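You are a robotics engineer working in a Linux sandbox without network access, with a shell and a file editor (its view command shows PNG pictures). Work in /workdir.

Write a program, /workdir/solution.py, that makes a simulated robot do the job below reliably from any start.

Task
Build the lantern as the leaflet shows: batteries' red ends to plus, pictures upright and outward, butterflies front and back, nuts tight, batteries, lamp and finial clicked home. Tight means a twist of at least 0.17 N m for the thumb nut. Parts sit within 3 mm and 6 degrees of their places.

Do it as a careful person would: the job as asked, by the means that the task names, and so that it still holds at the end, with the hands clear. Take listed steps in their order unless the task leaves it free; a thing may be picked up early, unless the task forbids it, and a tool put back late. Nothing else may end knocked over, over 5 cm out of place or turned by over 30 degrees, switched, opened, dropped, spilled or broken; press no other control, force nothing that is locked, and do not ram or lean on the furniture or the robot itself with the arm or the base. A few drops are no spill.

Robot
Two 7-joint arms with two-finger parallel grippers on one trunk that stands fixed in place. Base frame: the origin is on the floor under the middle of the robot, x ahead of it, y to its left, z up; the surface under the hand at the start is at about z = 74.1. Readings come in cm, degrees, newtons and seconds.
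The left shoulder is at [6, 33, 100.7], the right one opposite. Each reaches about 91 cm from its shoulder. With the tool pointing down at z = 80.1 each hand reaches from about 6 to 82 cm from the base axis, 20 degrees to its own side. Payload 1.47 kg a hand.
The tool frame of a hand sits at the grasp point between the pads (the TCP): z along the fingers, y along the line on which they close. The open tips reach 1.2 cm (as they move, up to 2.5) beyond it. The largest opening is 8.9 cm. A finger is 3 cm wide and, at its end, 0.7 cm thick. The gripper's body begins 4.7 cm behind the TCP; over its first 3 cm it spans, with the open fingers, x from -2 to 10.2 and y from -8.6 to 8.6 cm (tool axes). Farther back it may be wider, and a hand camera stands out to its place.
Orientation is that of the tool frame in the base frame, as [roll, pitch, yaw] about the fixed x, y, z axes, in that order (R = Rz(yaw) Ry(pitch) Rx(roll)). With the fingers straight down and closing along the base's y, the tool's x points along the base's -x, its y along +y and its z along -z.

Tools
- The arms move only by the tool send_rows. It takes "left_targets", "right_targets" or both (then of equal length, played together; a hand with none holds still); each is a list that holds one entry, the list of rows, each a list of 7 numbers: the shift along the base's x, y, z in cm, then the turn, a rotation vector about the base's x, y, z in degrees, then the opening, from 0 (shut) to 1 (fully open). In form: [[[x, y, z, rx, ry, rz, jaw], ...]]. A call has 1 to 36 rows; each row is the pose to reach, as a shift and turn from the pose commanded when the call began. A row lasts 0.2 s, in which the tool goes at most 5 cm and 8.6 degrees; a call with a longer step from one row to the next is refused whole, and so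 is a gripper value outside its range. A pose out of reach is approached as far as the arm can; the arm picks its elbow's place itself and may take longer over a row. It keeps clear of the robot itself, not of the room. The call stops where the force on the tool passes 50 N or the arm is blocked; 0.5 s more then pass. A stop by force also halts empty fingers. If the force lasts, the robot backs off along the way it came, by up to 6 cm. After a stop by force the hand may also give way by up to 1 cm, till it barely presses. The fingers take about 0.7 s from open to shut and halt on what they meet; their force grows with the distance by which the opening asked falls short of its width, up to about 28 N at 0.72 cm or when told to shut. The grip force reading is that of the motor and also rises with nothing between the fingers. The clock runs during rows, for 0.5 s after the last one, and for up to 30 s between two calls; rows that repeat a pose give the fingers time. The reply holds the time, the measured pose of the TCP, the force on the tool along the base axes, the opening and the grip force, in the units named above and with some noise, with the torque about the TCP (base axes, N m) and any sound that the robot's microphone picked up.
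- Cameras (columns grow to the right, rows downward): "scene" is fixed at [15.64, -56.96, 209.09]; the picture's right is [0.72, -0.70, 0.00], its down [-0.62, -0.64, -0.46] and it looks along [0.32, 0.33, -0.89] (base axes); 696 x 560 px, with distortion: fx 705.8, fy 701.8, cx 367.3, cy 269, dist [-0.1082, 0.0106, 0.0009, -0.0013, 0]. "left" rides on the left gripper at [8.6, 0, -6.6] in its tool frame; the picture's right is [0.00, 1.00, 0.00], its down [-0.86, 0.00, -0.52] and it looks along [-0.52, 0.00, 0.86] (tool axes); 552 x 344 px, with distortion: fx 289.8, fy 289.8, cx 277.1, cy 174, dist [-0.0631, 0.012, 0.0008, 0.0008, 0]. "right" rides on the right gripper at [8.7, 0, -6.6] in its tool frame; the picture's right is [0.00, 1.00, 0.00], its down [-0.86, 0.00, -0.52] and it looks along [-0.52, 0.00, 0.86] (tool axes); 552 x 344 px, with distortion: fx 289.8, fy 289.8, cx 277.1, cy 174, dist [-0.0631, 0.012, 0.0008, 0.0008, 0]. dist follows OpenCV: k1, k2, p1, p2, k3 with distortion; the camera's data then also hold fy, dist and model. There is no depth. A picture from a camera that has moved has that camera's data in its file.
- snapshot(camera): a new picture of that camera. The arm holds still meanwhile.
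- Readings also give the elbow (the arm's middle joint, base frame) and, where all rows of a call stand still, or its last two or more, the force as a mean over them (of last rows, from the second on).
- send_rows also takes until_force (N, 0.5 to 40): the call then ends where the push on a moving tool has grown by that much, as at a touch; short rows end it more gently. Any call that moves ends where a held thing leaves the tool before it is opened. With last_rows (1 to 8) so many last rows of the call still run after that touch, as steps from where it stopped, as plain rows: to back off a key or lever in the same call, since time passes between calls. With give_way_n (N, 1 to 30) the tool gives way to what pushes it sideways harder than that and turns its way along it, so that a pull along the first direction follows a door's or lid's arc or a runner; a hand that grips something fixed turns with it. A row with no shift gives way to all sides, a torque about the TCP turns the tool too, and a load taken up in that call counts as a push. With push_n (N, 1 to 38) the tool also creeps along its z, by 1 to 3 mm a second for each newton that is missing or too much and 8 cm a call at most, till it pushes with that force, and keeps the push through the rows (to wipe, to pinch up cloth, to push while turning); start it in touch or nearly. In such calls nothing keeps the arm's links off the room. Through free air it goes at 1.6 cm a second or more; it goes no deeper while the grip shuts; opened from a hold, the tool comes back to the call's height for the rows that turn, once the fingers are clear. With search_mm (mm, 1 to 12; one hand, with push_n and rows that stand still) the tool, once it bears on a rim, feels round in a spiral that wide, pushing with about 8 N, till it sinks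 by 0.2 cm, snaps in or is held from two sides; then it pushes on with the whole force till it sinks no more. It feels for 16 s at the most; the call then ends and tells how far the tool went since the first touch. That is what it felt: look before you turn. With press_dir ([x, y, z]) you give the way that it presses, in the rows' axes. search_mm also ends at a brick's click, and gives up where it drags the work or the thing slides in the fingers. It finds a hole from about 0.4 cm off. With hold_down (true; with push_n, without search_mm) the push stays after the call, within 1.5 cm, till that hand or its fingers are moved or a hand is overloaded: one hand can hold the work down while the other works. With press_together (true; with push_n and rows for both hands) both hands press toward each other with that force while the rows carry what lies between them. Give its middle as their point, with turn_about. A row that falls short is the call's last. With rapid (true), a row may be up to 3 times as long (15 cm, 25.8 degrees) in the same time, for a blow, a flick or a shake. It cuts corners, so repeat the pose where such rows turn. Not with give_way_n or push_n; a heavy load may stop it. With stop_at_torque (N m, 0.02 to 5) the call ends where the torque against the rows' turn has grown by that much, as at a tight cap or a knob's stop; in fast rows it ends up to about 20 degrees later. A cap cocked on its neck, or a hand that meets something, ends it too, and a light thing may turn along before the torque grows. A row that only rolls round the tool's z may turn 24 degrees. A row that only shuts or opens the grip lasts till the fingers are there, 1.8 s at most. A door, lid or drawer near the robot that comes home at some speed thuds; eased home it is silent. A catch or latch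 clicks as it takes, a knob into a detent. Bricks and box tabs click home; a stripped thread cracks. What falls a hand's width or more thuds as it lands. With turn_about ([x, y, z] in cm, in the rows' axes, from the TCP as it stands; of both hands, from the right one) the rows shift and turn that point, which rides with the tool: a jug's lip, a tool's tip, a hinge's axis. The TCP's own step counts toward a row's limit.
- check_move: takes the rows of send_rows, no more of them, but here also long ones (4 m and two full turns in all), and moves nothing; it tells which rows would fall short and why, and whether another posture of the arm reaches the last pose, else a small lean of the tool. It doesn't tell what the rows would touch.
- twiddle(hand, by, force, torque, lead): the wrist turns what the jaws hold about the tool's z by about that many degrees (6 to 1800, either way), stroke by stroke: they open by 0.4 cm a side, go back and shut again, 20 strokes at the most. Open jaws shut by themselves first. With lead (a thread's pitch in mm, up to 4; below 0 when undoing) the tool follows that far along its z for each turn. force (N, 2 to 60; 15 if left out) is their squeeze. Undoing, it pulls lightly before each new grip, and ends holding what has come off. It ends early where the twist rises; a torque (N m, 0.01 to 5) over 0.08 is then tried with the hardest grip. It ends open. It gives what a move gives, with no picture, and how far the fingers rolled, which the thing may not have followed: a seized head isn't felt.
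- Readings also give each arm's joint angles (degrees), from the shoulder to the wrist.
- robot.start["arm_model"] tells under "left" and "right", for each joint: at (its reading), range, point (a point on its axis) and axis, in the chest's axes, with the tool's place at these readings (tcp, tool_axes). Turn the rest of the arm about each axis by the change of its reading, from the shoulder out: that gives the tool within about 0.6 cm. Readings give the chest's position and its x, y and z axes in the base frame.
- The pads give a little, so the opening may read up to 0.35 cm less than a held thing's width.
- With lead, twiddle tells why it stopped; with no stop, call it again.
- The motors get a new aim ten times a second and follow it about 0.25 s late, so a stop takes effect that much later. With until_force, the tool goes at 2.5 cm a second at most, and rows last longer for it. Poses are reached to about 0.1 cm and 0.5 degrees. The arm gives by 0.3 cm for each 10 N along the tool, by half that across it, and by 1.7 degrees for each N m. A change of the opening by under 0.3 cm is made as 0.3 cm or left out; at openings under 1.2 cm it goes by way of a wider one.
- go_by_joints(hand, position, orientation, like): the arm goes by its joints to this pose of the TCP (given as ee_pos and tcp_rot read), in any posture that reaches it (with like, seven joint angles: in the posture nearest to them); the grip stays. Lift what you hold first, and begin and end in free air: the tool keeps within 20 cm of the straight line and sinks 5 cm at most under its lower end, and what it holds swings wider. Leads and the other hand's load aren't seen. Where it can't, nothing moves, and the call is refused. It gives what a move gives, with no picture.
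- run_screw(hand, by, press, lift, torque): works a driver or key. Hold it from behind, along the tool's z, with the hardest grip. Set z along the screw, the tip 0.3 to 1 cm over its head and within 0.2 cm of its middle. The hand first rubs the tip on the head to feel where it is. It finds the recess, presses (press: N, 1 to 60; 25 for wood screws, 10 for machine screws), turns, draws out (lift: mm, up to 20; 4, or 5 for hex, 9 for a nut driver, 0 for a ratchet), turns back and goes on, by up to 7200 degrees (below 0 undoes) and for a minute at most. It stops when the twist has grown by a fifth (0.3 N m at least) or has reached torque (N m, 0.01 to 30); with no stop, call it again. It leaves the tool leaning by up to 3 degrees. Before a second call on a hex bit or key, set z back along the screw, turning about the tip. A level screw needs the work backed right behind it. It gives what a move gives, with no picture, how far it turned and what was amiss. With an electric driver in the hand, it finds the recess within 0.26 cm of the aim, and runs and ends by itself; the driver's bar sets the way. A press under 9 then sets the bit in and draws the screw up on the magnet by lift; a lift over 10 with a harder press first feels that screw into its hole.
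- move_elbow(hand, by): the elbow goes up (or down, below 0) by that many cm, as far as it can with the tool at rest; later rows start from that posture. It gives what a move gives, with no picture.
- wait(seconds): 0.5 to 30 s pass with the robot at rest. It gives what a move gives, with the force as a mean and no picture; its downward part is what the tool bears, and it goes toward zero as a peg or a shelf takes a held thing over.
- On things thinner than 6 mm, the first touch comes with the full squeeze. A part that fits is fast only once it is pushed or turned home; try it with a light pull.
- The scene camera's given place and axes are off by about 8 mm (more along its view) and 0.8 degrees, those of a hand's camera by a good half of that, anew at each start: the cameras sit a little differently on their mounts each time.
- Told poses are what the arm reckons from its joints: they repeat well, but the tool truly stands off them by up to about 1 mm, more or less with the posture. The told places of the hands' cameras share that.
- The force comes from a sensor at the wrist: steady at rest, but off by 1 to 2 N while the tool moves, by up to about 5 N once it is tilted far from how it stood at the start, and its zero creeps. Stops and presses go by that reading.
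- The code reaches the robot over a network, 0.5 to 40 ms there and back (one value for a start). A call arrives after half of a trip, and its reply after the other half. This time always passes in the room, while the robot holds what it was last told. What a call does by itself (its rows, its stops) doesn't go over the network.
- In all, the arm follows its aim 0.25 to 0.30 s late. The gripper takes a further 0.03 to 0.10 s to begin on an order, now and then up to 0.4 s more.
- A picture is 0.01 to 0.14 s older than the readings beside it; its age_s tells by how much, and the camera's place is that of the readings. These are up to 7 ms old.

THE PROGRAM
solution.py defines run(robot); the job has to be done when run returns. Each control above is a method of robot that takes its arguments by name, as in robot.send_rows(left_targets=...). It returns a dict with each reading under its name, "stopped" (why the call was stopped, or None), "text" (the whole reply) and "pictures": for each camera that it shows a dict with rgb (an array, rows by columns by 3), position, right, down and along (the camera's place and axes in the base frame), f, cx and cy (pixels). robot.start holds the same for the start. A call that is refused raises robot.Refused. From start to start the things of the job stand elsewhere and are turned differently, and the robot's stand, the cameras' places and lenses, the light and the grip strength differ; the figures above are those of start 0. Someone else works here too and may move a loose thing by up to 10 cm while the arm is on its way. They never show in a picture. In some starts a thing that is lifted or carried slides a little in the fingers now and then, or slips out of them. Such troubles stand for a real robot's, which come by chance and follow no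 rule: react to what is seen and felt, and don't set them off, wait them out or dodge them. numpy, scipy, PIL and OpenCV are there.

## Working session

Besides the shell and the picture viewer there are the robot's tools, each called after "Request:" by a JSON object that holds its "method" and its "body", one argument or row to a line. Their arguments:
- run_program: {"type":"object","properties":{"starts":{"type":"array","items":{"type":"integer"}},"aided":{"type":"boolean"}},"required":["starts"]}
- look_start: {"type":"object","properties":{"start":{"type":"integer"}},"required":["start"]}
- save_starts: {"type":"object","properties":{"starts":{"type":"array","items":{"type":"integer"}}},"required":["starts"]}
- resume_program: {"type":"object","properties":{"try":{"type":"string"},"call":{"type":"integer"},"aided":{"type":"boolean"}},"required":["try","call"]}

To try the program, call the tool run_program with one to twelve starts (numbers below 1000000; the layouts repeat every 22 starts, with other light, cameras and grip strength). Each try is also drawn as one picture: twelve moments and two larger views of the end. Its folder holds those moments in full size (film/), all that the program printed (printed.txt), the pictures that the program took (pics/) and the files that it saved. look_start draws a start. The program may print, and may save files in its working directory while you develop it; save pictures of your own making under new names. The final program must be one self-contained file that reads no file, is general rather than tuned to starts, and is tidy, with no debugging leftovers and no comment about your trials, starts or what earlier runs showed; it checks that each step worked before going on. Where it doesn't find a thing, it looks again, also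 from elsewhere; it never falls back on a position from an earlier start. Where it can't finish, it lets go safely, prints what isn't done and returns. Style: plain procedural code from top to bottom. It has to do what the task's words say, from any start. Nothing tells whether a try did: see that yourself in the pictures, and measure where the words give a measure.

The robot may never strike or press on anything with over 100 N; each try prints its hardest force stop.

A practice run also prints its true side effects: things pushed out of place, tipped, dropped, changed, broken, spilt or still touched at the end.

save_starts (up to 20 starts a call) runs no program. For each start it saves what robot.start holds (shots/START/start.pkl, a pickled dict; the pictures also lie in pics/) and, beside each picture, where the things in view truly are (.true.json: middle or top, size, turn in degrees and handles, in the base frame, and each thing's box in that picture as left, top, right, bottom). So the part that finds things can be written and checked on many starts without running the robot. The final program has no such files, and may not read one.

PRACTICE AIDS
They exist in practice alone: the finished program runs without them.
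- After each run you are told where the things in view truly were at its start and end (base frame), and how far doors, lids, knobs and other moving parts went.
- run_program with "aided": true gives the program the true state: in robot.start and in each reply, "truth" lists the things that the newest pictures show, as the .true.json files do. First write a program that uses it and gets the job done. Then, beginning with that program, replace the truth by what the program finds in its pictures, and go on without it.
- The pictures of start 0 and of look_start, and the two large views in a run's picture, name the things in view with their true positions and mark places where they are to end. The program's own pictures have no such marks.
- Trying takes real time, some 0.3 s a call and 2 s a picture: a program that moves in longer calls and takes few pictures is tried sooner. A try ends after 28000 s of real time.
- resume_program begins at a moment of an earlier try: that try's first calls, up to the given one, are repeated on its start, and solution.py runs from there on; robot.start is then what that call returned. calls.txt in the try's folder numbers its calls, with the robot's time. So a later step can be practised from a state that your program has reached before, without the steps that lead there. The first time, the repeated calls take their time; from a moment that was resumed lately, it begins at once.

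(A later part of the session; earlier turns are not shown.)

```bash
cd /workdir && wc -l src/*.py && cat src/10_basics.py src/20_shapes.py src/25_kinds.py
```

```text
  149 src/10_basics.py
  190 src/20_shapes.py
   49 src/25_kinds.py
  161 src/30_vision.py
  146 src/35_find.py
  136 src/40_plan.py
  128 src/45_arm.py
  134 src/50_look.py
  209 src/60_job.py
 1302 total
"""Builds the lantern kit. Lengths are in cm, angles in degrees, poses are 4 x 4 matrices in the robot's base frame."""
import itertools

import cv2
import numpy as np
from scipy.spatial.transform import Rotation

HANDS = ("left", "right")
X, Y, Z = np.eye(3)


# ---------------------------------------------------------------- poses

def shift(x=0.0, y=0.0, z=0.0):
    pose = np.eye(4)
    pose[:3, 3] = x, y, z
    return pose


def spins(axis, angles):
    """Rotation matrices about one axis, one for each angle."""
    angles = np.radians(angles)[..., None, None]
    cross = np.array([[0, -axis[2], axis[1]], [axis[2], 0, -axis[0]], [-axis[1], axis[0], 0]])
    return np.eye(3) + np.sin(angles) * cross + (1 - np.cos(angles)) * (cross @ cross)


def turn(axis, angle):
    pose = np.eye(4)
    pose[:3, :3] = spins(axis, np.float64(angle))
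    return pose


def from_step(step):
    """The pose for a shift and a rotation vector."""
    pose = shift(*step[:3])
    pose[:3, :3] = Rotation.from_rotvec(step[3:], degrees=True).as_matrix()
    return pose


def step_between(start, end):
    """The shift and the rotation vector, in base axes, that lead from one pose to another."""
    rotation = Rotation.from_matrix(end[:3, :3] @ start[:3, :3].T)
    return np.r_[end[:3, 3] - start[:3, 3], rotation.as_rotvec(degrees=True)]


def stepped(pose, step):
    moved = from_step(step) @ pose
    moved[:3, 3] = pose[:3, 3] + step[:3]
    return moved


def inverse(pose):
    return np.linalg.inv(pose)


def apply(pose, points):
    return np.asarray(points) @ pose[:3, :3].T + pose[:3, 3]


def length(vectors):
    return np.linalg.norm(vectors, axis=-1)


def unit(vectors):
    return vectors / np.maximum(length(vectors), 1e-9)[..., None]


def heading(vector):
    return np.degrees(np.arctan2(vector[1], vector[0]))


def wrapped(angle, period=360):
    return (angle + period / 2) % period - period / 2


def lean(pose):
    """The angle between a pose's z and straight up."""
    return np.degrees(np.arccos(np.clip(pose[2, 2], -1, 1)))


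# ---------------------------------------------------------------- arm kinematics

def read_arm(start, hand):
    model = start["arm_model"][hand]
    chest = np.array(start["chest position"], float)
    tool = shift(*(chest + model["tcp"]))
    tool[:3, :3] = Rotation.from_euler("xyz", start[hand + "_tcp_rot"], degrees=True).as_matrix()
    return {"at": np.array(model["at"]), "range": np.array(model["range"]), "points": chest + model["point"],
            "axes": unit(np.array(model["axis"])), "tool": tool}


def arm_shape(arm, joints):
    """The places of the seven joints and the tool's pose in a posture."""
    link = np.eye(4)
    places = []
    for point, axis, angle in zip(arm["points"], arm["axes"], joints - arm["at"]):
        places.append(apply(link, point))
        link = link @ shift(*point) @ turn(axis, angle) @ shift(*-point)
    return np.array(places), link @ arm["tool"]


def angles_for_dot(fixed, axis, turned, value):
    """Both turns about axis after which turned has the given dot product with fixed (nan where there is none)."""
    along = (fixed @ axis) * (turned @ axis)
    cosine, sine = turned @ fixed - along, turned @ np.cross(fixed, axis)
    with np.errstate(invalid="ignore"):
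        spread = np.arccos((value - along) / np.hypot(cosine, sine))
    return np.degrees([np.arctan2(sine, cosine) + spread, np.arctan2(sine, cosine) - spread])


def angle_about(axis, start, end):
    cosine = np.sum(start * end, -1) - (start @ axis) * (end @ axis)
    return np.degrees(np.arctan2(np.cross(start, end) @ axis, cosine))


def postures(arm, pose):
    """The postures that reach a pose well inside the joints' ranges, the most relaxed first."""
    axes, at = arm["axes"], arm["at"]
    shoulder, elbow, wrist, flange = arm["points"][[0, 3, 4, 6]]
    last = pose @ inverse(arm["tool"])
    q7 = np.arange(-168.0, 169.0, 3.0) - at[6]
    link6 = last[:3, :3] @ spins(axes[6], -q7)
    back = shoulder - apply(last, flange) - link6 @ (wrist - flange)
    upper, fore = shoulder - elbow, wrist - elbow
    bends = angles_for_dot(upper, axes[3], fore, (upper @ upper + fore @ fore - length(back) ** 2) / 2)
    q4 = np.max(wrapped(bends + at[3] - 20) + 20, axis=0) - at[3]
    if not np.any(q4 + at[3] > 40):
        return np.zeros((0, 7))
    back6 = np.einsum("nij,ni->nj", link6, back)
    back4 = spins(axes[3], -q4) @ upper - fore
    found = []
    for q6 in angles_for_dot(axes[4], axes[5], back6, back4 @ axes[4]):
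        q5 = angle_about(axes[4], np.einsum("nij,nj->ni", spins(axes[5], q6), back6), back4)
        link3 = link6 @ spins(axes[5], -q6) @ spins(axes[4], -q5) @ spins(axes[3], -q4)
        for q2 in angles_for_dot(axes[0], axes[1], axes[2], link3 @ axes[2] @ axes[0]):
            q1 = angle_about(axes[0], spins(axes[1], q2) @ axes[2], link3 @ axes[2])
            q3 = angle_about(axes[2], axes[0] @ link3, axes[0] @ spins(axes[1], q2))
            found.append(wrapped(np.stack([q1, q2, q3, q4, q5, q6, q7], 1) + at))
    found = np.concatenate(found)
    inside = np.all((found > arm["range"][:, 0] + 6) & (found < arm["range"][:, 1] - 6), axis=1)
    found = found[inside & (found[:, 3] > 40) & (found[:, 3] < 160) & np.all(np.abs(found[:, [0, 2, 4]]) < 105, axis=1)]
    return found[np.argsort(strain(found))]


def strain(joints):
    """How awkward a posture is: twisted links, a nearly straight elbow or a last joint near its end."""
    return ((joints[..., 2] / 45) ** 2 + (joints[..., 4] / 70) ** 2 + (np.maximum(60 - joints[..., 3], 0) / 20) ** 2
            + (np.maximum(np.abs(joints[..., 6]) - 150, 0) / 18) ** 2)



# ---------------------------------------------------------------- shapes
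# A shape is a dict of lists. Its convex "solids" hide what lies behind them; each has a colour, planes (normal and
# offset) and a cloud of points that the hands keep clear of. Its "edges" (rows of point and tangent) and the
# outlines of its "cones", which depend on the view, are matched to pictures.

def join(*shapes):
    return {key: [item for shape in shapes for item in shape.get(key, [])] for key in ("solids", "edges", "cones")}


def line(start, end):
    start, end = np.array(start, float), np.array(end, float)
    count = int(np.clip(length(end - start) / 0.22, 1, 28))
    points = start + np.outer((np.arange(count) + 0.5) / count, end - start)
    return {"edges": [np.c_[points, np.tile(unit(end - start), (count, 1))]]}


def outline(corners):
    return join(*[line(a, b) for a, b in zip(corners, np.roll(corners, -1, axis=0))])


def rectangle(x0, x1, y0, y1, z):
    return np.array([[x0, y0, z], [x1, y0, z], [x1, y1, z], [x0, y1, z]], float)


def prism(corners, height):
    return join(outline(corners), outline(corners + height * Z), *[line(c, c + height * Z) for c in corners])


def circle(count):
    angles = np.arange(count) * 2 * np.pi / count
    return np.c_[np.cos(angles), np.sin(angles), np.zeros(count)]


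def ring(radius, z, x=0.0, y=0.0):
    out = circle(int(np.clip(radius * 36, 16, 72)))
    return {"edges": [np.c_[out * radius + [x, y, z], np.cross(Z, out)]]}


def bulk(colour, x0, x1, y0, y1, z0, z1):
    """A box whose edges are not looked for."""
    low, high = np.sort([[x0, y0, z0], [x1, y1, z1]], axis=0)
    ticks = [np.linspace(a, b, min(int((b - a) / 0.7) + 2, 24)) for a, b in zip(low, high)]
    return {"solids": [{"colour": colour, "planes": np.c_[np.r_[np.eye(3), -np.eye(3)], np.r_[high, -low]],
                        "cloud": np.stack(np.meshgrid(*ticks), -1).reshape(-1, 3)}]}


def block(colour, x0, x1, y0, y1, z0, z1):
    return join(bulk(colour, x0, x1, y0, y1, z0, z1), prism(rectangle(x0, x1, y0, y1, z0), z1 - z0))


def lathe(colour, profile, x=0.0, y=0.0, rings=None):
    """A round body from (radius, z) pairs; rings lists the pairs that show as an edge."""
    out = circle(16)
    pieces = [ring(*profile[i], x, y) for i in (range(len(profile)) if rings is None else rings)]
    for (r0, z0), (r1, z1) in zip(profile, profile[1:]):
        if z1 > z0:
            slope = (r1 - r0) / (z1 - z0)
            sides = np.c_[out - slope * Z, out @ [x, y, 0] + 0.98 * r0 - slope * z0] / np.hypot(1, slope)
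            levels = np.linspace(z0, z1, int(np.hypot(z1 - z0, r1 - r0) / 0.7) + 2)
            cloud = np.concatenate([out[::1 if r0 > 1 else 2] * (r0 + slope * (z - z0)) + [x, y, z] for z in levels])
            solid = {"colour": colour, "planes": np.r_[sides, [[0, 0, 1, z1], [0, 0, -1, -z0]]], "cloud": cloud}
            pieces.append({"solids": [solid], "cones": [(x, y, z0, z1, r0, slope)]})
    return join(*pieces)


def cloud_of(shape):
    return np.concatenate([solid["cloud"] for solid in shape["solids"]])


def edges_seen_from(shape, eye):
    """The edges of a shape, with the outlines that its round parts show to an eye."""
    edges = list(shape["edges"])
    for x, y, z0, z1, r0, slope in shape["cones"]:
        away = eye[:2] - [x, y]
        cosine = (r0 + slope * (eye[2] - z0)) / max(length(away), 1e-6)
        if abs(cosine) < 0.97:
            for angle in np.arctan2(away[1], away[0]) + np.array([1, -1]) * np.arccos(cosine):
                out = np.array([np.cos(angle), np.sin(angle), 0])
                edges += line(out * r0 + [x, y, z0], out * (r0 + slope * (z1 - z0)) + [x, y, z1])["edges"]
    return np.concatenate(edges)


def hidden_by(shape, pose, points, eye, margin):
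    """Which points the solids of a shape at a pose, grown by margin, hide from an eye."""
    points, eye = apply(inverse(pose), points), apply(inverse(pose), eye)
    hidden = np.zeros(len(points), bool)
    for solid in shape["solids"]:
        planes = solid["planes"]
        room = planes[:, 3:] + margin - planes[:, :3] @ points.T
        rate = planes[:, :3] @ (eye - points).T
        crossing = room / np.where(np.abs(rate) < 1e-9, 1e-9, rate)
        hidden |= np.where(rate <= -1e-9, crossing, 0).max(axis=0) < np.where(rate > -1e-9, crossing, 1).min(axis=0)
    return hidden


# ---------------------------------------------------------------- the kit's parts and the gripper

RODS = [(-4.6, -4.6), (4.6, -4.6), (4.6, 4.6), (-4.6, 4.6)]
PLATE_TOP, ROD_TOP = 1.8, 12.8


def base_shape():
    """The plus marks lie towards x, the front towards -y."""
    pieces = [block("wood", -6.8, 6.8, -6.8, 6.8, 0, PLATE_TOP), bulk("black", -2.85, 2.85, -2.6, 2.6, 1.7, 1.82),
              outline(rectangle(-2.85, 2.85, -2.6, 2.6, 1.82))]
    pieces += [block(None, side * 2.6, side * 2.85, -2.6, 2.6, PLATE_TOP, 3.4) for side in (-1, 1)]
    for x, y in RODS:
        pieces += [outline(rectangle(x - 1.15, x + 1.15, y - 1.15, y + 1.15, PLATE_TOP)),
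                   lathe(None, [(0.25, 2.3), (0.25, ROD_TOP)], x, y, rings=[])]
    return join(*pieces)


def battery_shape():
    """The red end lies towards z."""
    return join(lathe("green", [(0.7, -2.42), (0.7, 1.05)]), lathe("red", [(0.7, 1.05), (0.7, 2.42)], rings=[1]))


def lamp_shape():
    return join(block(None, -3.15, 3.15, -2.9, 2.9, 0, 2.26), bulk("white", -3.15, 3.15, -2.9, 2.9, 2.2, 2.26),
                lathe(None, [(1.2, 2.26), (1.2, 3.9)]), lathe(None, [(0.48, 4.0), (0.48, 4.8)], rings=[1]))


def shade_shape():
    return join(lathe("amber", [(1.6, 0), (1.6, 5.2)]), ring(1.26, 0), ring(1.26, 5.2))


def post_shape():
    side = [[-1.1, -1.1, 0], [-0.195, -1.1, 0], [-0.195, -0.63, 0], [0.195, -0.63, 0], [0.195, -1.1, 0]]
    corners = np.concatenate([apply(turn(Z, angle), side) for angle in range(0, 360, 90)])
    return join(bulk("wood", -1.1, 1.1, -1.1, 1.1, 0, 9.2), prism(corners, 9.2), ring(0.33, 0), ring(0.33, 9.2))


def panel_shape(*patches):
    """The picture faces -y; patches are its coloured areas as (colour, x0, x1, z0, z1)."""
    picture = apply(turn(X, 90), rectangle(-3.33, 3.33, 0.4, 8.3, 0.19))
    return join(block(None, -3.9, 3.9, -0.15, 0.15, 0, 8.7), outline(picture),
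                *[bulk(colour, x0, x1, -0.2, -0.15, z0, z1) for colour, x0, x1, z0, z1 in patches])


def frame_shape():
    bars = [bulk("wood", *box, 0, 1) for box in ((-6, 3.14, -6, -3.14), (3.14, 6, -6, 3.14), (-3.14, 6, 3.14, 6), (-6, -3.14, -3.14, 6))]
    return join(*bars, prism(rectangle(-6, 6, -6, 6, 0), 1), ring(3.14, 1), *[ring(0.38, 1, x, y) for x, y in RODS])


def nut_shape():
    return join(lathe(None, [(0.6, 0), (0.6, 0.4)], rings=[]), lathe("brass", [(1.12, 0.4), (1.12, 1.4)]), ring(0.33, 1.4))


def roof_shape():
    return join(lathe(None, [(3.05, 0), (3.05, 0.6)], rings=[0]), lathe(None, [(0.3, 4), (0.3, 5)], rings=[1]),
                lathe("teal", [(3.8, 0.6), (3.8, 0.9), (1.49, 2.37), (1.49, 4)]))


def finial_shape():
    return join(lathe("brass", [(0.89, 0), (0.89, 1.2)]), ring(0.35, 0),
                lathe("pink", [(0.8, 1.2), (1.17, 1.69), (1.17, 2.51), (0.69, 3.25)], rings=[1, 2, 3]))


def rack_shape():
    rails = [block("wood", -10, 10, row + side * 0.28, row + side * 1.04, 0.6, 2) for row in (-3.3, 3.3) for side in (-1, 1)]
    return join(block("wood", -10, 10, -4.7, 4.7, 0, 0.6), *rails)


def leaflet_shape():
    margins = [bulk("paper", x0, x1, 0, 0.1, 0, z1) for x0, x1, z1 in ((-21, 21, 1.5), (-21, -19.5, 9), (19.5, 21, 9))]
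    return join(*margins, bulk(None, -21, 21, 0.1, 0.2, 0, 29.7), outline(apply(turn(X, 90), rectangle(-21, 21, 0, 29.7, 0))))


def tip_depth(opening):
    """How far the fingertips reach beyond the TCP."""
    return np.sqrt(5.5 ** 2 - (opening / 2 - 0.9) ** 2) - 3


def finger_shape(opening):
    """The fingers in the tool frame, with the edges that the hand's camera sees against the room."""
    tip = tip_depth(opening)
    pieces = []
    for side in (-1, 1):
        pad = side * opening / 2
        plate, rib, knuckle = pad + side * 0.74, pad + side * 1.43, pad + side * 3.5
        pieces += [bulk(None, -1.5, 1.55, pad, plate, tip - 4, tip), bulk(None, -0.8, 0.8, plate, rib, tip - 4, tip - 1),
                   bulk(None, -1.5, 1.5, pad, knuckle, tip - 8, tip - 3.6),
                   line([-1.43, pad, tip - 2.8], [-1.43, pad, tip - 0.5]),
                   line([-1.1, pad, tip - 0.16], [1.1, pad, tip - 0.16]),
                   line([1.5, pad + side * 0.22, tip - 0.12], [1.5, pad + side * 0.68, tip - 0.12]),
                   line([1.55, plate, tip - 1.4], [1.55, plate, tip - 0.4]),
                   line([0.75, rib, tip - 3.3], [0.75, rib, tip - 1.3])]
    return join(*pieces)


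def lying(radius, middle):
    return shift(-middle, 0, radius) @ turn(Y, 90)


def pinches(middle, width, depth, headings, slants):
    """Ways to pinch a part round the origin of the pose middle, coming down its z or slanting about the line on
    which the fingers close. The tips go as far as depth past that point."""
    return [(middle @ turn(Z, around) @ turn(Y, 180 + slant), width, depth)
            for around in headings for slant in sorted({sign * slant for slant in slants for sign in (1, -1)})]


UPRIGHT, IN_RACK = np.eye(4), shift(z=0.6)
ROUND, SQUARE = range(0, 360, 15), range(0, 360, 90)
SLANTS = (0, 10, 20, 28, 35, 45)
PANEL_PINCHES = pinches(shift(z=8.1), 7.8, 0.6, (90, 270), SLANTS)

# For each kind: its shape, how many there are, the ways to pinch it, and the ways it may rest. A rest is a pose, the
# turn after which the colours look the same, and the twists that only the edges tell apart.
KINDS = {
    "base": {"shape": base_shape(), "count": 1, "rests": [(UPRIGHT, 90, (0, 90))],
             "pinches": pinches(shift(z=2.7), 5.7, 0.7, (90, 270), [0])},
    "frame": {"shape": frame_shape(), "count": 1, "rests": [(UPRIGHT, 90, [0])],
              "pinches": sum((pinches(turn(Z, side) @ shift(0, 4.4, 0.55), 3.2, 0.4, (0, 180), SLANTS) for side in SQUARE), [])},
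    "butterfly": {"shape": panel_shape(("blue", -3.3, 3.3, 7.4, 8.3), ("orange", -3, 3, 4.2, 6.8)), "count": 2,
                  "rests": [(IN_RACK, 180, (0, 180))], "pinches": PANEL_PINCHES},
    "tulip": {"shape": panel_shape(("crimson", -1.7, 1.7, 4.6, 7.4)), "count": 2,
              "rests": [(IN_RACK, 0, range(0, 360, 24))], "pinches": PANEL_PINCHES},
    "rack": {"shape": rack_shape(), "count": 1},
    "leaflet": {"shape": leaflet_shape(), "count": 1, "rests": [(turn(X, -30), 360, [0])]},
    "roof": {"shape": roof_shape(), "count": 1, "rests": [(UPRIGHT, 0, [0])],
             "pinches": pinches(shift(z=3.3), 2.98, 0.6, ROUND, SLANTS[:4])},
    "lamp": {"shape": lamp_shape(), "count": 1, "rests": [(UPRIGHT, 90, (0, 90))],
             "pinches": pinches(shift(z=3.2), 2.4, 0.8, ROUND, [0]) + pinches(shift(z=1.5), 5.8, 0.8, (0, 180), SLANTS[1:])
             + pinches(shift(z=1.5), 6.3, 0.8, (90, 270), SLANTS[1:])},
    "shade": {"shape": shade_shape(), "count": 1, "rests": [(UPRIGHT, 0, [0]), (lying(1.6, 2.6), 180, [0])],
              "pinches": pinches(shift(z=4.2), 3.2, 1.2, ROUND, SLANTS + (90,))},
    "post": {"shape": post_shape(), "count": 4, "rests": [(UPRIGHT, 0, (0, 30, 60)), (lying(1.1, 4.6), 180, [0])],
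             "pinches": pinches(shift(z=8), 2.2, 1.2, SQUARE, SLANTS) + pinches(shift(z=4.6), 2.2, 1, SQUARE, (70, 90, 110))},
    "battery": {"shape": battery_shape(), "count": 2, "rests": [(lying(0.7, 0), 360, [0])],
                "pinches": pinches(UPRIGHT, 1.4, 0.35, (0, 180), (55, 62, 70, 80, 90, 100, 110, 118, 125))
                + pinches(turn(Y, -90), 5, 0.55, (90, 270), SLANTS)},
    "finial": {"shape": finial_shape(), "count": 1, "rests": [(UPRIGHT, 0, [0]), (lying(0.93, 1.7) @ turn(Y, -6), 360, [0])],
               "pinches": pinches(shift(z=2.1), 2.3, 0.9, ROUND, SLANTS + (55, 70, 90, 110))
               + pinches(shift(z=1.65) @ turn(Y, -90), 3.3, 0.9, (90, 270), SLANTS)},
    "nut": {"shape": nut_shape(), "count": 4, "rests": [(UPRIGHT, 0, [0])],
            "pinches": pinches(shift(z=0.9), 2.24, 0.55, ROUND, SLANTS)},
}
```

```bash
cd /workdir && cat src/30_vision.py src/35_find.py
```

```text
# ---------------------------------------------------------------- pictures

def make_view(picture, tool, opening, eye):
    """A picture with what is needed to measure in it. The eye holds what all pictures of its camera share: the
    "mount", which corrects the camera's told place, and the "table", which is the table's colour."""
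    told = shift(*picture["position"])
    told[:3, :3] = Rotation.from_matrix(np.array([picture["right"], picture["down"], picture["along"]]).T).as_matrix()
    image = np.asarray(picture["rgb"], np.float32)
    smooth = cv2.GaussianBlur(image, (0, 0), 0.8)
    slopes = cv2.Sobel(smooth, -1, 1, 0, scale=0.125) + 1j * cv2.Sobel(smooth, -1, 0, 1, scale=0.125)
    contrast = np.sum(slopes ** 2, axis=2)
    view = {**eye, "image": image, "told": told, "tool": tool, "fingers": finger_shape(opening), "tints": {},
            "ridges": contrast / (0.5 * np.abs(contrast) + cv2.GaussianBlur(np.abs(contrast), (0, 0), 2.5) + 12),
            "lens": (picture["f"], picture["fy"], picture["cx"], picture["cy"], *picture["dist"][:4]),
            "open": np.full(image.shape[:2], 255, np.uint8)}
    for solid in view["fingers"]["solids"]:
        cv2.fillConvexPoly(view["open"], cv2.convexHull(np.int32(pixels_of(view, apply(tool, solid["cloud"])))), 0)
    return view


def camera_of(view):
    return view["told"] @ view["mount"]


def project(view, points):
    """The pixels of points that are given in the camera's frame."""
    fx, fy, cx, cy, k1, k2, p1, p2 = view["lens"]
    depth = np.maximum(points[..., 2], 0.1)
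    x, y = points[..., 0] / depth, points[..., 1] / depth
    x, y = np.clip(x, -2, 2), np.clip(y, -2, 2)
    r2 = x * x + y * y
    gain = 1 + k1 * r2 + k2 * r2 * r2
    return np.stack([fx * (x * gain + 2 * p1 * x * y + p2 * (r2 + 2 * x * x)) + cx,
                     fy * (y * gain + p1 * (r2 + 2 * y * y) + 2 * p2 * x * y) + cy], -1)


def pixels_of(view, points):
    return project(view, apply(inverse(camera_of(view)), points))


def sample(image, pixels, mode=cv2.INTER_LINEAR):
    return cv2.remap(image, pixels.astype(np.float32), None, mode)


def in_sight(view, points, screens):
    """Which points lie in the picture and behind neither the fingers nor one of the (shape, pose) screens."""
    pixels, eye = pixels_of(view, points), camera_of(view)[:3, 3]
    seen = np.all((pixels > 5) & (pixels < np.array(view["image"].shape[1::-1]) - 6), axis=1)
    for shape, pose in [(view["fingers"], view["tool"])] + screens:
        if seen.any() and length(np.cross(unit(points[seen] - eye), pose[:3, 3] - eye)).min() < length(cloud_of(shape)).max() + 0.3:
            seen[seen] = ~hidden_by(shape, pose, points[seen] + 0.3 * unit(eye - points[seen]), eye, 0.1)
    return seen


def visible_edges(view, shape, pose, screens):
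    eye = camera_of(view)[:3, 3]
    edges = edges_seen_from(shape, apply(inverse(pose), eye))
    edges = edges[~hidden_by(shape, pose, apply(pose, edges[:, :3]), eye, -0.03)]
    return edges[in_sight(view, apply(pose, edges[:, :3]), screens)]


# ---------------------------------------------------------------- fitting edges to pictures
# A sight is a (view, edges) pair. The fits seek the unknowns for which place(unknowns), a list with each sight's
# pose in its camera's frame, lays the edges on those in the pictures; spread tells how far each unknown may be off.

def linearised(sights, place, unknowns):
    """For each sight: the edges' pixels, their normals in the picture, and how the pixels move with the unknowns."""
    poses = [place(unknowns + nudge) for nudge in np.r_[[0 * unknowns], 1e-3 * np.eye(len(unknowns))]]
    result = []
    for index, (view, edges) in enumerate(sights):
        pixels = project(view, np.array([apply(pose[index], edges[:, :3]) for pose in poses]))
        tangents = unit(project(view, apply(poses[0][index], edges[:, :3] + 0.01 * edges[:, 3:])) - pixels[0])
        result.append((view, pixels[0], tangents[:, ::-1] * [1, -1], (pixels[1:] - pixels[0]) / 1e-3))
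    return result


def agreement(view, pixels, normals):
    """How clearly the picture has an edge with the given normal at each pixel, from about 0 to 1."""
    columns, rows = np.moveaxis(np.rint(pixels).astype(int), -1, 0)
    ridges = view["ridges"].take(rows * view["ridges"].shape[1] + columns, mode="clip")
    return np.clip((ridges * (normals @ [1, -1j]) ** 2).real, -0.4, 0.8) / 0.8


def rough_fit(sights, place, spread):
    """Tries many guesses and then more round the best ones."""
    random = np.random.default_rng(0)
    guesses = np.zeros((1, len(spread)))
    lines = linearised(sights, place, guesses[0])
    stride = sum(len(edges) for _, edges in sights) // 300 + 1
    for count, width in ((1200, 1.0), (40, 0.25), (25, 0.08)):
        near = guesses + random.normal(size=(count, *guesses.shape)) * spread * width
        guesses = np.r_[guesses, near.reshape(-1, len(spread))]
        scores = [agreement(view, pixels[::stride] + np.tensordot(guesses, moves[:, ::stride], 1), normals[::stride])
                  for view, pixels, normals, moves in lines]
        score = np.concatenate(scores, axis=1).mean(axis=1) - 0.004 * length(guesses / spread) ** 2
        guesses = guesses[np.argsort(-score)[:16]]
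    return guesses[0]


def nearest_edges(view, pixels, normals, reach):
    """Along each normal: the offset to the clearest edge within about reach pixels, and its clearness from 0 to 1."""
    offsets = np.arange(-reach - 1, reach + 1.01, 0.25)
    across = pixels[:, None] + normals[:, None] * offsets[:, None]
    tangents = normals[:, None, ::-1] * [1, -1]
    profile = sum(sample(view["image"], across + k * tangents, cv2.INTER_CUBIC) for k in (-1, 0, 1)) / 3
    steep = length(profile[:, 6:] - profile[:, :-6])
    before, here, after, offsets = steep[:, :-2], steep[:, 1:-1], steep[:, 2:], offsets[4:-4]
    peaks = np.where((here > before) & (here >= after), here, 0)
    best = np.arange(len(pixels)), np.argmax(peaks * np.exp(-1.4 * (offsets / reach) ** 2), axis=1)
    between = 0.125 * (before[best] - after[best]) / np.minimum(before[best] - 2 * here[best] + after[best], -1e-6)
    return offsets[best[1]] + np.clip(between, -0.125, 0.125), peaks[best] ** 2 / (peaks[best] ** 2 + 100)


def fit(sights, place, spread, rough=True):
    """The best unknowns, and how well the pictures then bear the edges out, from 0 to 1."""
    spread = np.maximum(spread, 1e-4)
    unknowns = rough_fit(sights, place, spread) if rough else np.zeros(len(spread))
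    for reach in (3, 2, 1.5) if rough else (6, 4, 3, 2, 1.5):
        lines = linearised(sights, place, unknowns)
        offsets, clearness = np.concatenate([nearest_edges(*entry[:3], reach) for entry in lines], axis=1)
        slopes = np.concatenate([np.sum(moves * normals, axis=2) for _, _, normals, moves in lines], axis=1)
        change = np.zeros(len(spread))
        for scale in np.linspace(reach, max(reach / 3, 0.7), 5):
            weights = clearness / (1 + ((offsets - change @ slopes) / scale) ** 2) ** 2
            change = np.linalg.solve(slopes * weights @ slopes.T + np.diag(spread ** -2),
                                     slopes * weights @ offsets - unknowns / spread ** 2)
        unknowns = unknowns + change
    shown = np.concatenate([agreement(*entry[:3]) for entry in lines])
    return unknowns, np.mean(np.minimum(shown, shown * np.exp(-0.7 * (offsets - change @ slopes) ** 2)))


def fit_pose(views, shape, pose, spread, screens=(), pivot=None):
    """A shape's pose and its support. The spread is for shifts and turns in the pivot's axes (else the base's)."""
    sights = [(view, visible_edges(view, shape, pose, list(screens))) for view in views]
    sights = sorted([sight for sight in sights if len(sight[1]) >= 12], key=lambda sight: -len(sight[1]))[:5]
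    if not sights:
        return pose, 0.0
    pivot = shift(*pose[:3, 3]) if pivot is None else pivot
    before, after = [inverse(camera_of(view)) @ pivot for view, _ in sights], inverse(pivot) @ pose
    step, support = fit(sights, lambda step: before @ from_step(step) @ after, spread)
    return pivot @ from_step(step) @ after, support


def calibrate(views, base=None):
    """Corrects the mount of one hand's camera by its fingers and, where its pose is given, by the lantern's base."""
    mount = views[0]["mount"]
    sights = [(view, np.concatenate(view["fingers"]["edges"])) for view in views]
    tools = [inverse(camera_of(view)) @ view["tool"] for view in views]
    if base is None:
        mount[:] = mount @ shift(*fit(sights, lambda step: shift(*-step) @ tools, [0.35, 0.35, 0.5])[0])
        return None
    base = shift(*base[:3, 3]) @ turn(Z, heading(base[:3, 0]))
    seen = [(view, visible_edges(view, KINDS["base"]["shape"], base, [])) for view in views]
    seen = [sight for sight in seen if len(sight[1]) > 100]
    bases = [inverse(camera_of(view)) @ base for view, _ in seen]
    step, _ = fit(sights + seen, lambda step: inverse(from_step(step[:6])) @ (tools + [b @ from_step(step[6:]) for b in bases]),
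                  [0.3, 0.3, 0.3, 0.5, 0.5, 0.5, 0.4, 0.4, 0.4, 0, 0, 1], rough=False)
    mount[:] = mount @ from_step(step[:6])
    return base @ from_step(step[6:])


# ---------------------------------------------------------------- finding things

# Ranges of hue, saturation and brightness, in a picture that is scaled so that the table is a grey of brightness 1.
COLOURS = {
    "wood": (2, 37, 0.22, 2, 0.15, 1.7), "black": (-999, 999, -1, 0.22, -1, 0.75), "white": (-999, 999, -1, 0.18, 1.42, 9),
    "paper": (-999, 999, -1, 0.3, 1.25, 9), "amber": (28, 60, 0.28, 2, 0.3, 9), "brass": (25, 72, 0.27, 2, 0.4, 9),
    "blue": (184, 226, 0.2, 2, 0.4, 9), "orange": (7, 32, 0.5, 2, 0.4, 9), "crimson": (-26, 8, 0.48, 2, 0.3, 9),
    "teal": (158, 197, 0.35, 2, 0.3, 9), "green": (95, 156, 0.24, 2, 0.3, 9), "red": (-17, 19, 0.45, 2, 0.8, 9),
    "pink": (-55, -3, 0.26, 2, 0.6, 9), "bare": (-999, 999, -1, 0.2, 0.62, 9),
}
LEAST_SUPPORT = 0.25


def tint(view, colour):
    """How much each pixel is of a colour, from 0 to 1."""
    if colour not in view["tints"]:
        hue, saturation, value = cv2.split(cv2.cvtColor(cv2.blur(view["image"], (3, 3)) / view["table"], cv2.COLOR_RGB2HSV))
        h0, h1, s0, s1, v0, v1 = COLOURS[colour]
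        inside = np.minimum.reduce([((h1 - h0) / 2 - np.abs(wrapped(hue - (h0 + h1) / 2))) / 8, (saturation - s0) / 0.12,
                                    (s1 - saturation) / 0.12, (value - v0) / 0.2, (v1 - value) / 0.2])
        view["tints"][colour] = np.uint8(np.clip(inside + 0.5, 0, 1) * view["open"])
    return view["tints"][colour]


def colour_spots(shape):
    """For each colour of a shape, points that lie well inside its solids of that colour."""
    spots = {}
    for solid in shape["solids"]:
        if solid["colour"]:
            middle, half = solid["cloud"].mean(axis=0), np.ptp(solid["cloud"], axis=0) / 2
            spots.setdefault(solid["colour"], []).extend(middle + (solid["cloud"] - middle) * np.maximum(1 - 0.5 / half, 0.5))
    return {colour: np.random.default_rng(0).permutation(points)[:40] for colour, points in spots.items()}


def spots_around(points):
    """Points beside a group of points, each as high as the highest of those near it."""
    trials = (points[:, None] + 1.5 * circle(12)).reshape(-1, 3)
    gaps = length(trials[:, None, :2] - points[:, :2])
    trials[:, 2] = np.where(gaps < 2.2, points[:, 2], 0).max(axis=1)
    return trials[gaps.min(axis=1) > 1.35]


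def colour_map(views, colour, level):
    """For a grid of points, the share of the views that show a colour there."""
    shown, seen = np.zeros(level.shape[:2], np.float32), np.zeros(level.shape[:2], np.float32)
    for view in views:
        pixels = pixels_of(view, level)
        shown += sample(tint(view, colour), pixels)
        seen += sample(view["open"], pixels)
    return shown / (seen + 40)


def likely_places(views, shape, rest, period, middle, reach):
    """Places on the level of middle and within reach of it where the colours of a resting shape show, the best first."""
    cell, footprint = 0.4, apply(rest, cloud_of(shape))[:, :2]
    xs, ys = [np.arange(-r, r, cell) for r in reach]
    grid = np.stack(np.meshgrid(xs, ys, [0]), -1)[:, :, 0] + middle
    maps, patterns = {}, []
    for colour, spots in colour_spots(shape).items():
        inside = apply(rest, spots)
        outside = spots_around(inside)
        beyond = length(outside[:, None, :2] - footprint).min(axis=1) > 0.6
        outside = outside[beyond] if beyond.sum() > 3 else outside
        patterns.append((colour, inside, outside[::len(outside) // 30 + 1]))
    best, best_yaw = np.zeros(grid.shape[:2]), np.zeros(grid.shape[:2])
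    for yaw in range(0, max(period, 1), 5 if np.ptp(footprint) > 10 else 10):
        scores = []
        for colour, inside, outside in patterns:
            scores.append(0)
            for points, weight in ((inside, 1 / len(inside)), (outside, -0.5 / len(outside))):
                for x, y, z in np.rint(apply(turn(Z, yaw), points) / [cell, cell, 0.7]).astype(int):
                    if (colour, z) not in maps:
                        maps[colour, z] = np.pad(colour_map(views, colour, grid + 0.7 * z * Z), 64)
                    scores[-1] += weight * maps[colour, z][64 + y:, 64 + x:][:len(ys), :len(xs)]
        score = np.prod(np.maximum(scores, 0), axis=0) ** (1 / len(scores))
        best, best_yaw = np.maximum(best, score), np.where(score > best, yaw, best_yaw)
    peaks = np.argwhere((best >= cv2.dilate(best, np.ones((9, 9)))) & (best > max(0.15, 0.3 * best.max())))
    return [shift(*grid[row, column]) @ turn(Z, best_yaw[row, column]) for row, column in sorted(peaks, key=lambda peak: -best[tuple(peak)])]


def colour_support(views, shape, pose, screens):
    """How well the views show the shape's colours where it is, from 0 to 1."""
    shares = []
    for colour, spots in colour_spots(shape).items():
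        spots = apply(pose, spots)
        covers = screens + [({"solids": [solid]}, pose) for solid in shape["solids"] if solid["colour"] != colour]
        shown = np.concatenate([sample(tint(view, colour), pixels_of(view, spots)[None])[0][in_sight(view, spots, covers)]
                                for view in views])
        shares += [shown.mean() / 255] if len(shown) > 3 else []
    return np.prod(shares) ** (1 / len(shares)) if shares else 0.0


def screens_of(things):
    return [(KINDS[thing["kind"]]["shape"], thing["pose"]) for thing in things]


def points_of(thing):
    return apply(thing["pose"], cloud_of(KINDS[thing["kind"]]["shape"]))


def overlaps(thing, others):
    """Whether a thing would share its room with one of the others."""
    shape = KINDS[thing["kind"]]["shape"]
    spots = apply(thing["pose"], np.concatenate(list(colour_spots(shape).values())))
    for other_shape, pose in screens_of(others):
        local = apply(inverse(pose), spots)
        inside = [np.all(local @ solid["planes"][:, :3].T < solid["planes"][:, 3] + 0.15, axis=1) for solid in other_shape["solids"]]
        same = other_shape is shape and length(pose[:3, 3] - thing["pose"][:3, 3]) < 1.2 + 0.3 * np.ptp(cloud_of(shape)[:, 0])
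        if same or np.any(inside, axis=0).mean() > 0.2:
            return True
    return False


def examined(views, kind, pose, others, height_spread=0.1):
    """The thing of a kind that fits the views best near a pose, with how well it does as its "quality"."""
    shape, screens = KINDS[kind]["shape"], screens_of(others)
    wide = [0.35 + 0.04 * np.ptp(cloud_of(shape)[:, 0]), 0.5, height_spread, 0.2, 0.2, 7]
    for spread in (wide, wide, [0.15, 0.15, 0.1, 0.5, 0.5, 2]):
        pivot = shift(*apply(pose, cloud_of(shape).mean(axis=0))) @ turn(Z, heading(pose[:3, 1]) - 90)
        pose, support = fit_pose(views, shape, pose, spread, screens, pivot)
    return {"kind": kind, "pose": pose, "seat": None, "quality": support * np.sqrt(colour_support(views, shape, pose, screens))}


def find(views, kind, middles, reach, others, count, height_spread=0.1):
    """Up to count things of a kind that rest on the level of one of the middles, within reach of it."""
    shape, found, chosen = KINDS[kind]["shape"], [], []
    for (rest, period, twists), middle in itertools.product(KINDS[kind]["rests"], middles):
        poses = (place @ turn(Z, twist) @ rest for place in likely_places(views, shape, rest, period, middle, reach)[:30] for twist in twists)
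        likely = (pose for pose in poses if not overlaps({"kind": kind, "pose": pose}, others)
                  and colour_support(views, shape, pose, screens_of(others)) > 0.25)
        found += [examined(views, kind, pose, others, height_spread) for pose in itertools.islice(likely, (2 * count + 2) * len(twists))]
    for thing in sorted(found, key=lambda thing: -thing["quality"]):
        if thing["quality"] > LEAST_SUPPORT and not overlaps(thing, others + chosen):
            chosen.append(thing)
    return chosen[:count]


def plus_side(views, pose):
    """The base's pose, turned so that its x points to the red plus marks."""
    def redness(turned):
        marks = apply(turned, np.concatenate([0.15 * circle(4) + [1, y, PLATE_TOP] for y in (-1.4, 1.4)]))
        shown = np.concatenate([sample(view["image"], pixels_of(view, marks)[None])[0][in_sight(view, marks, [])] for view in views])
        return np.mean(np.log((shown[:, 0] + 5) / (shown[:, 1] + 5))) if len(shown) else 0
    return max(pose, pose @ turn(Z, 180), key=redness)
```

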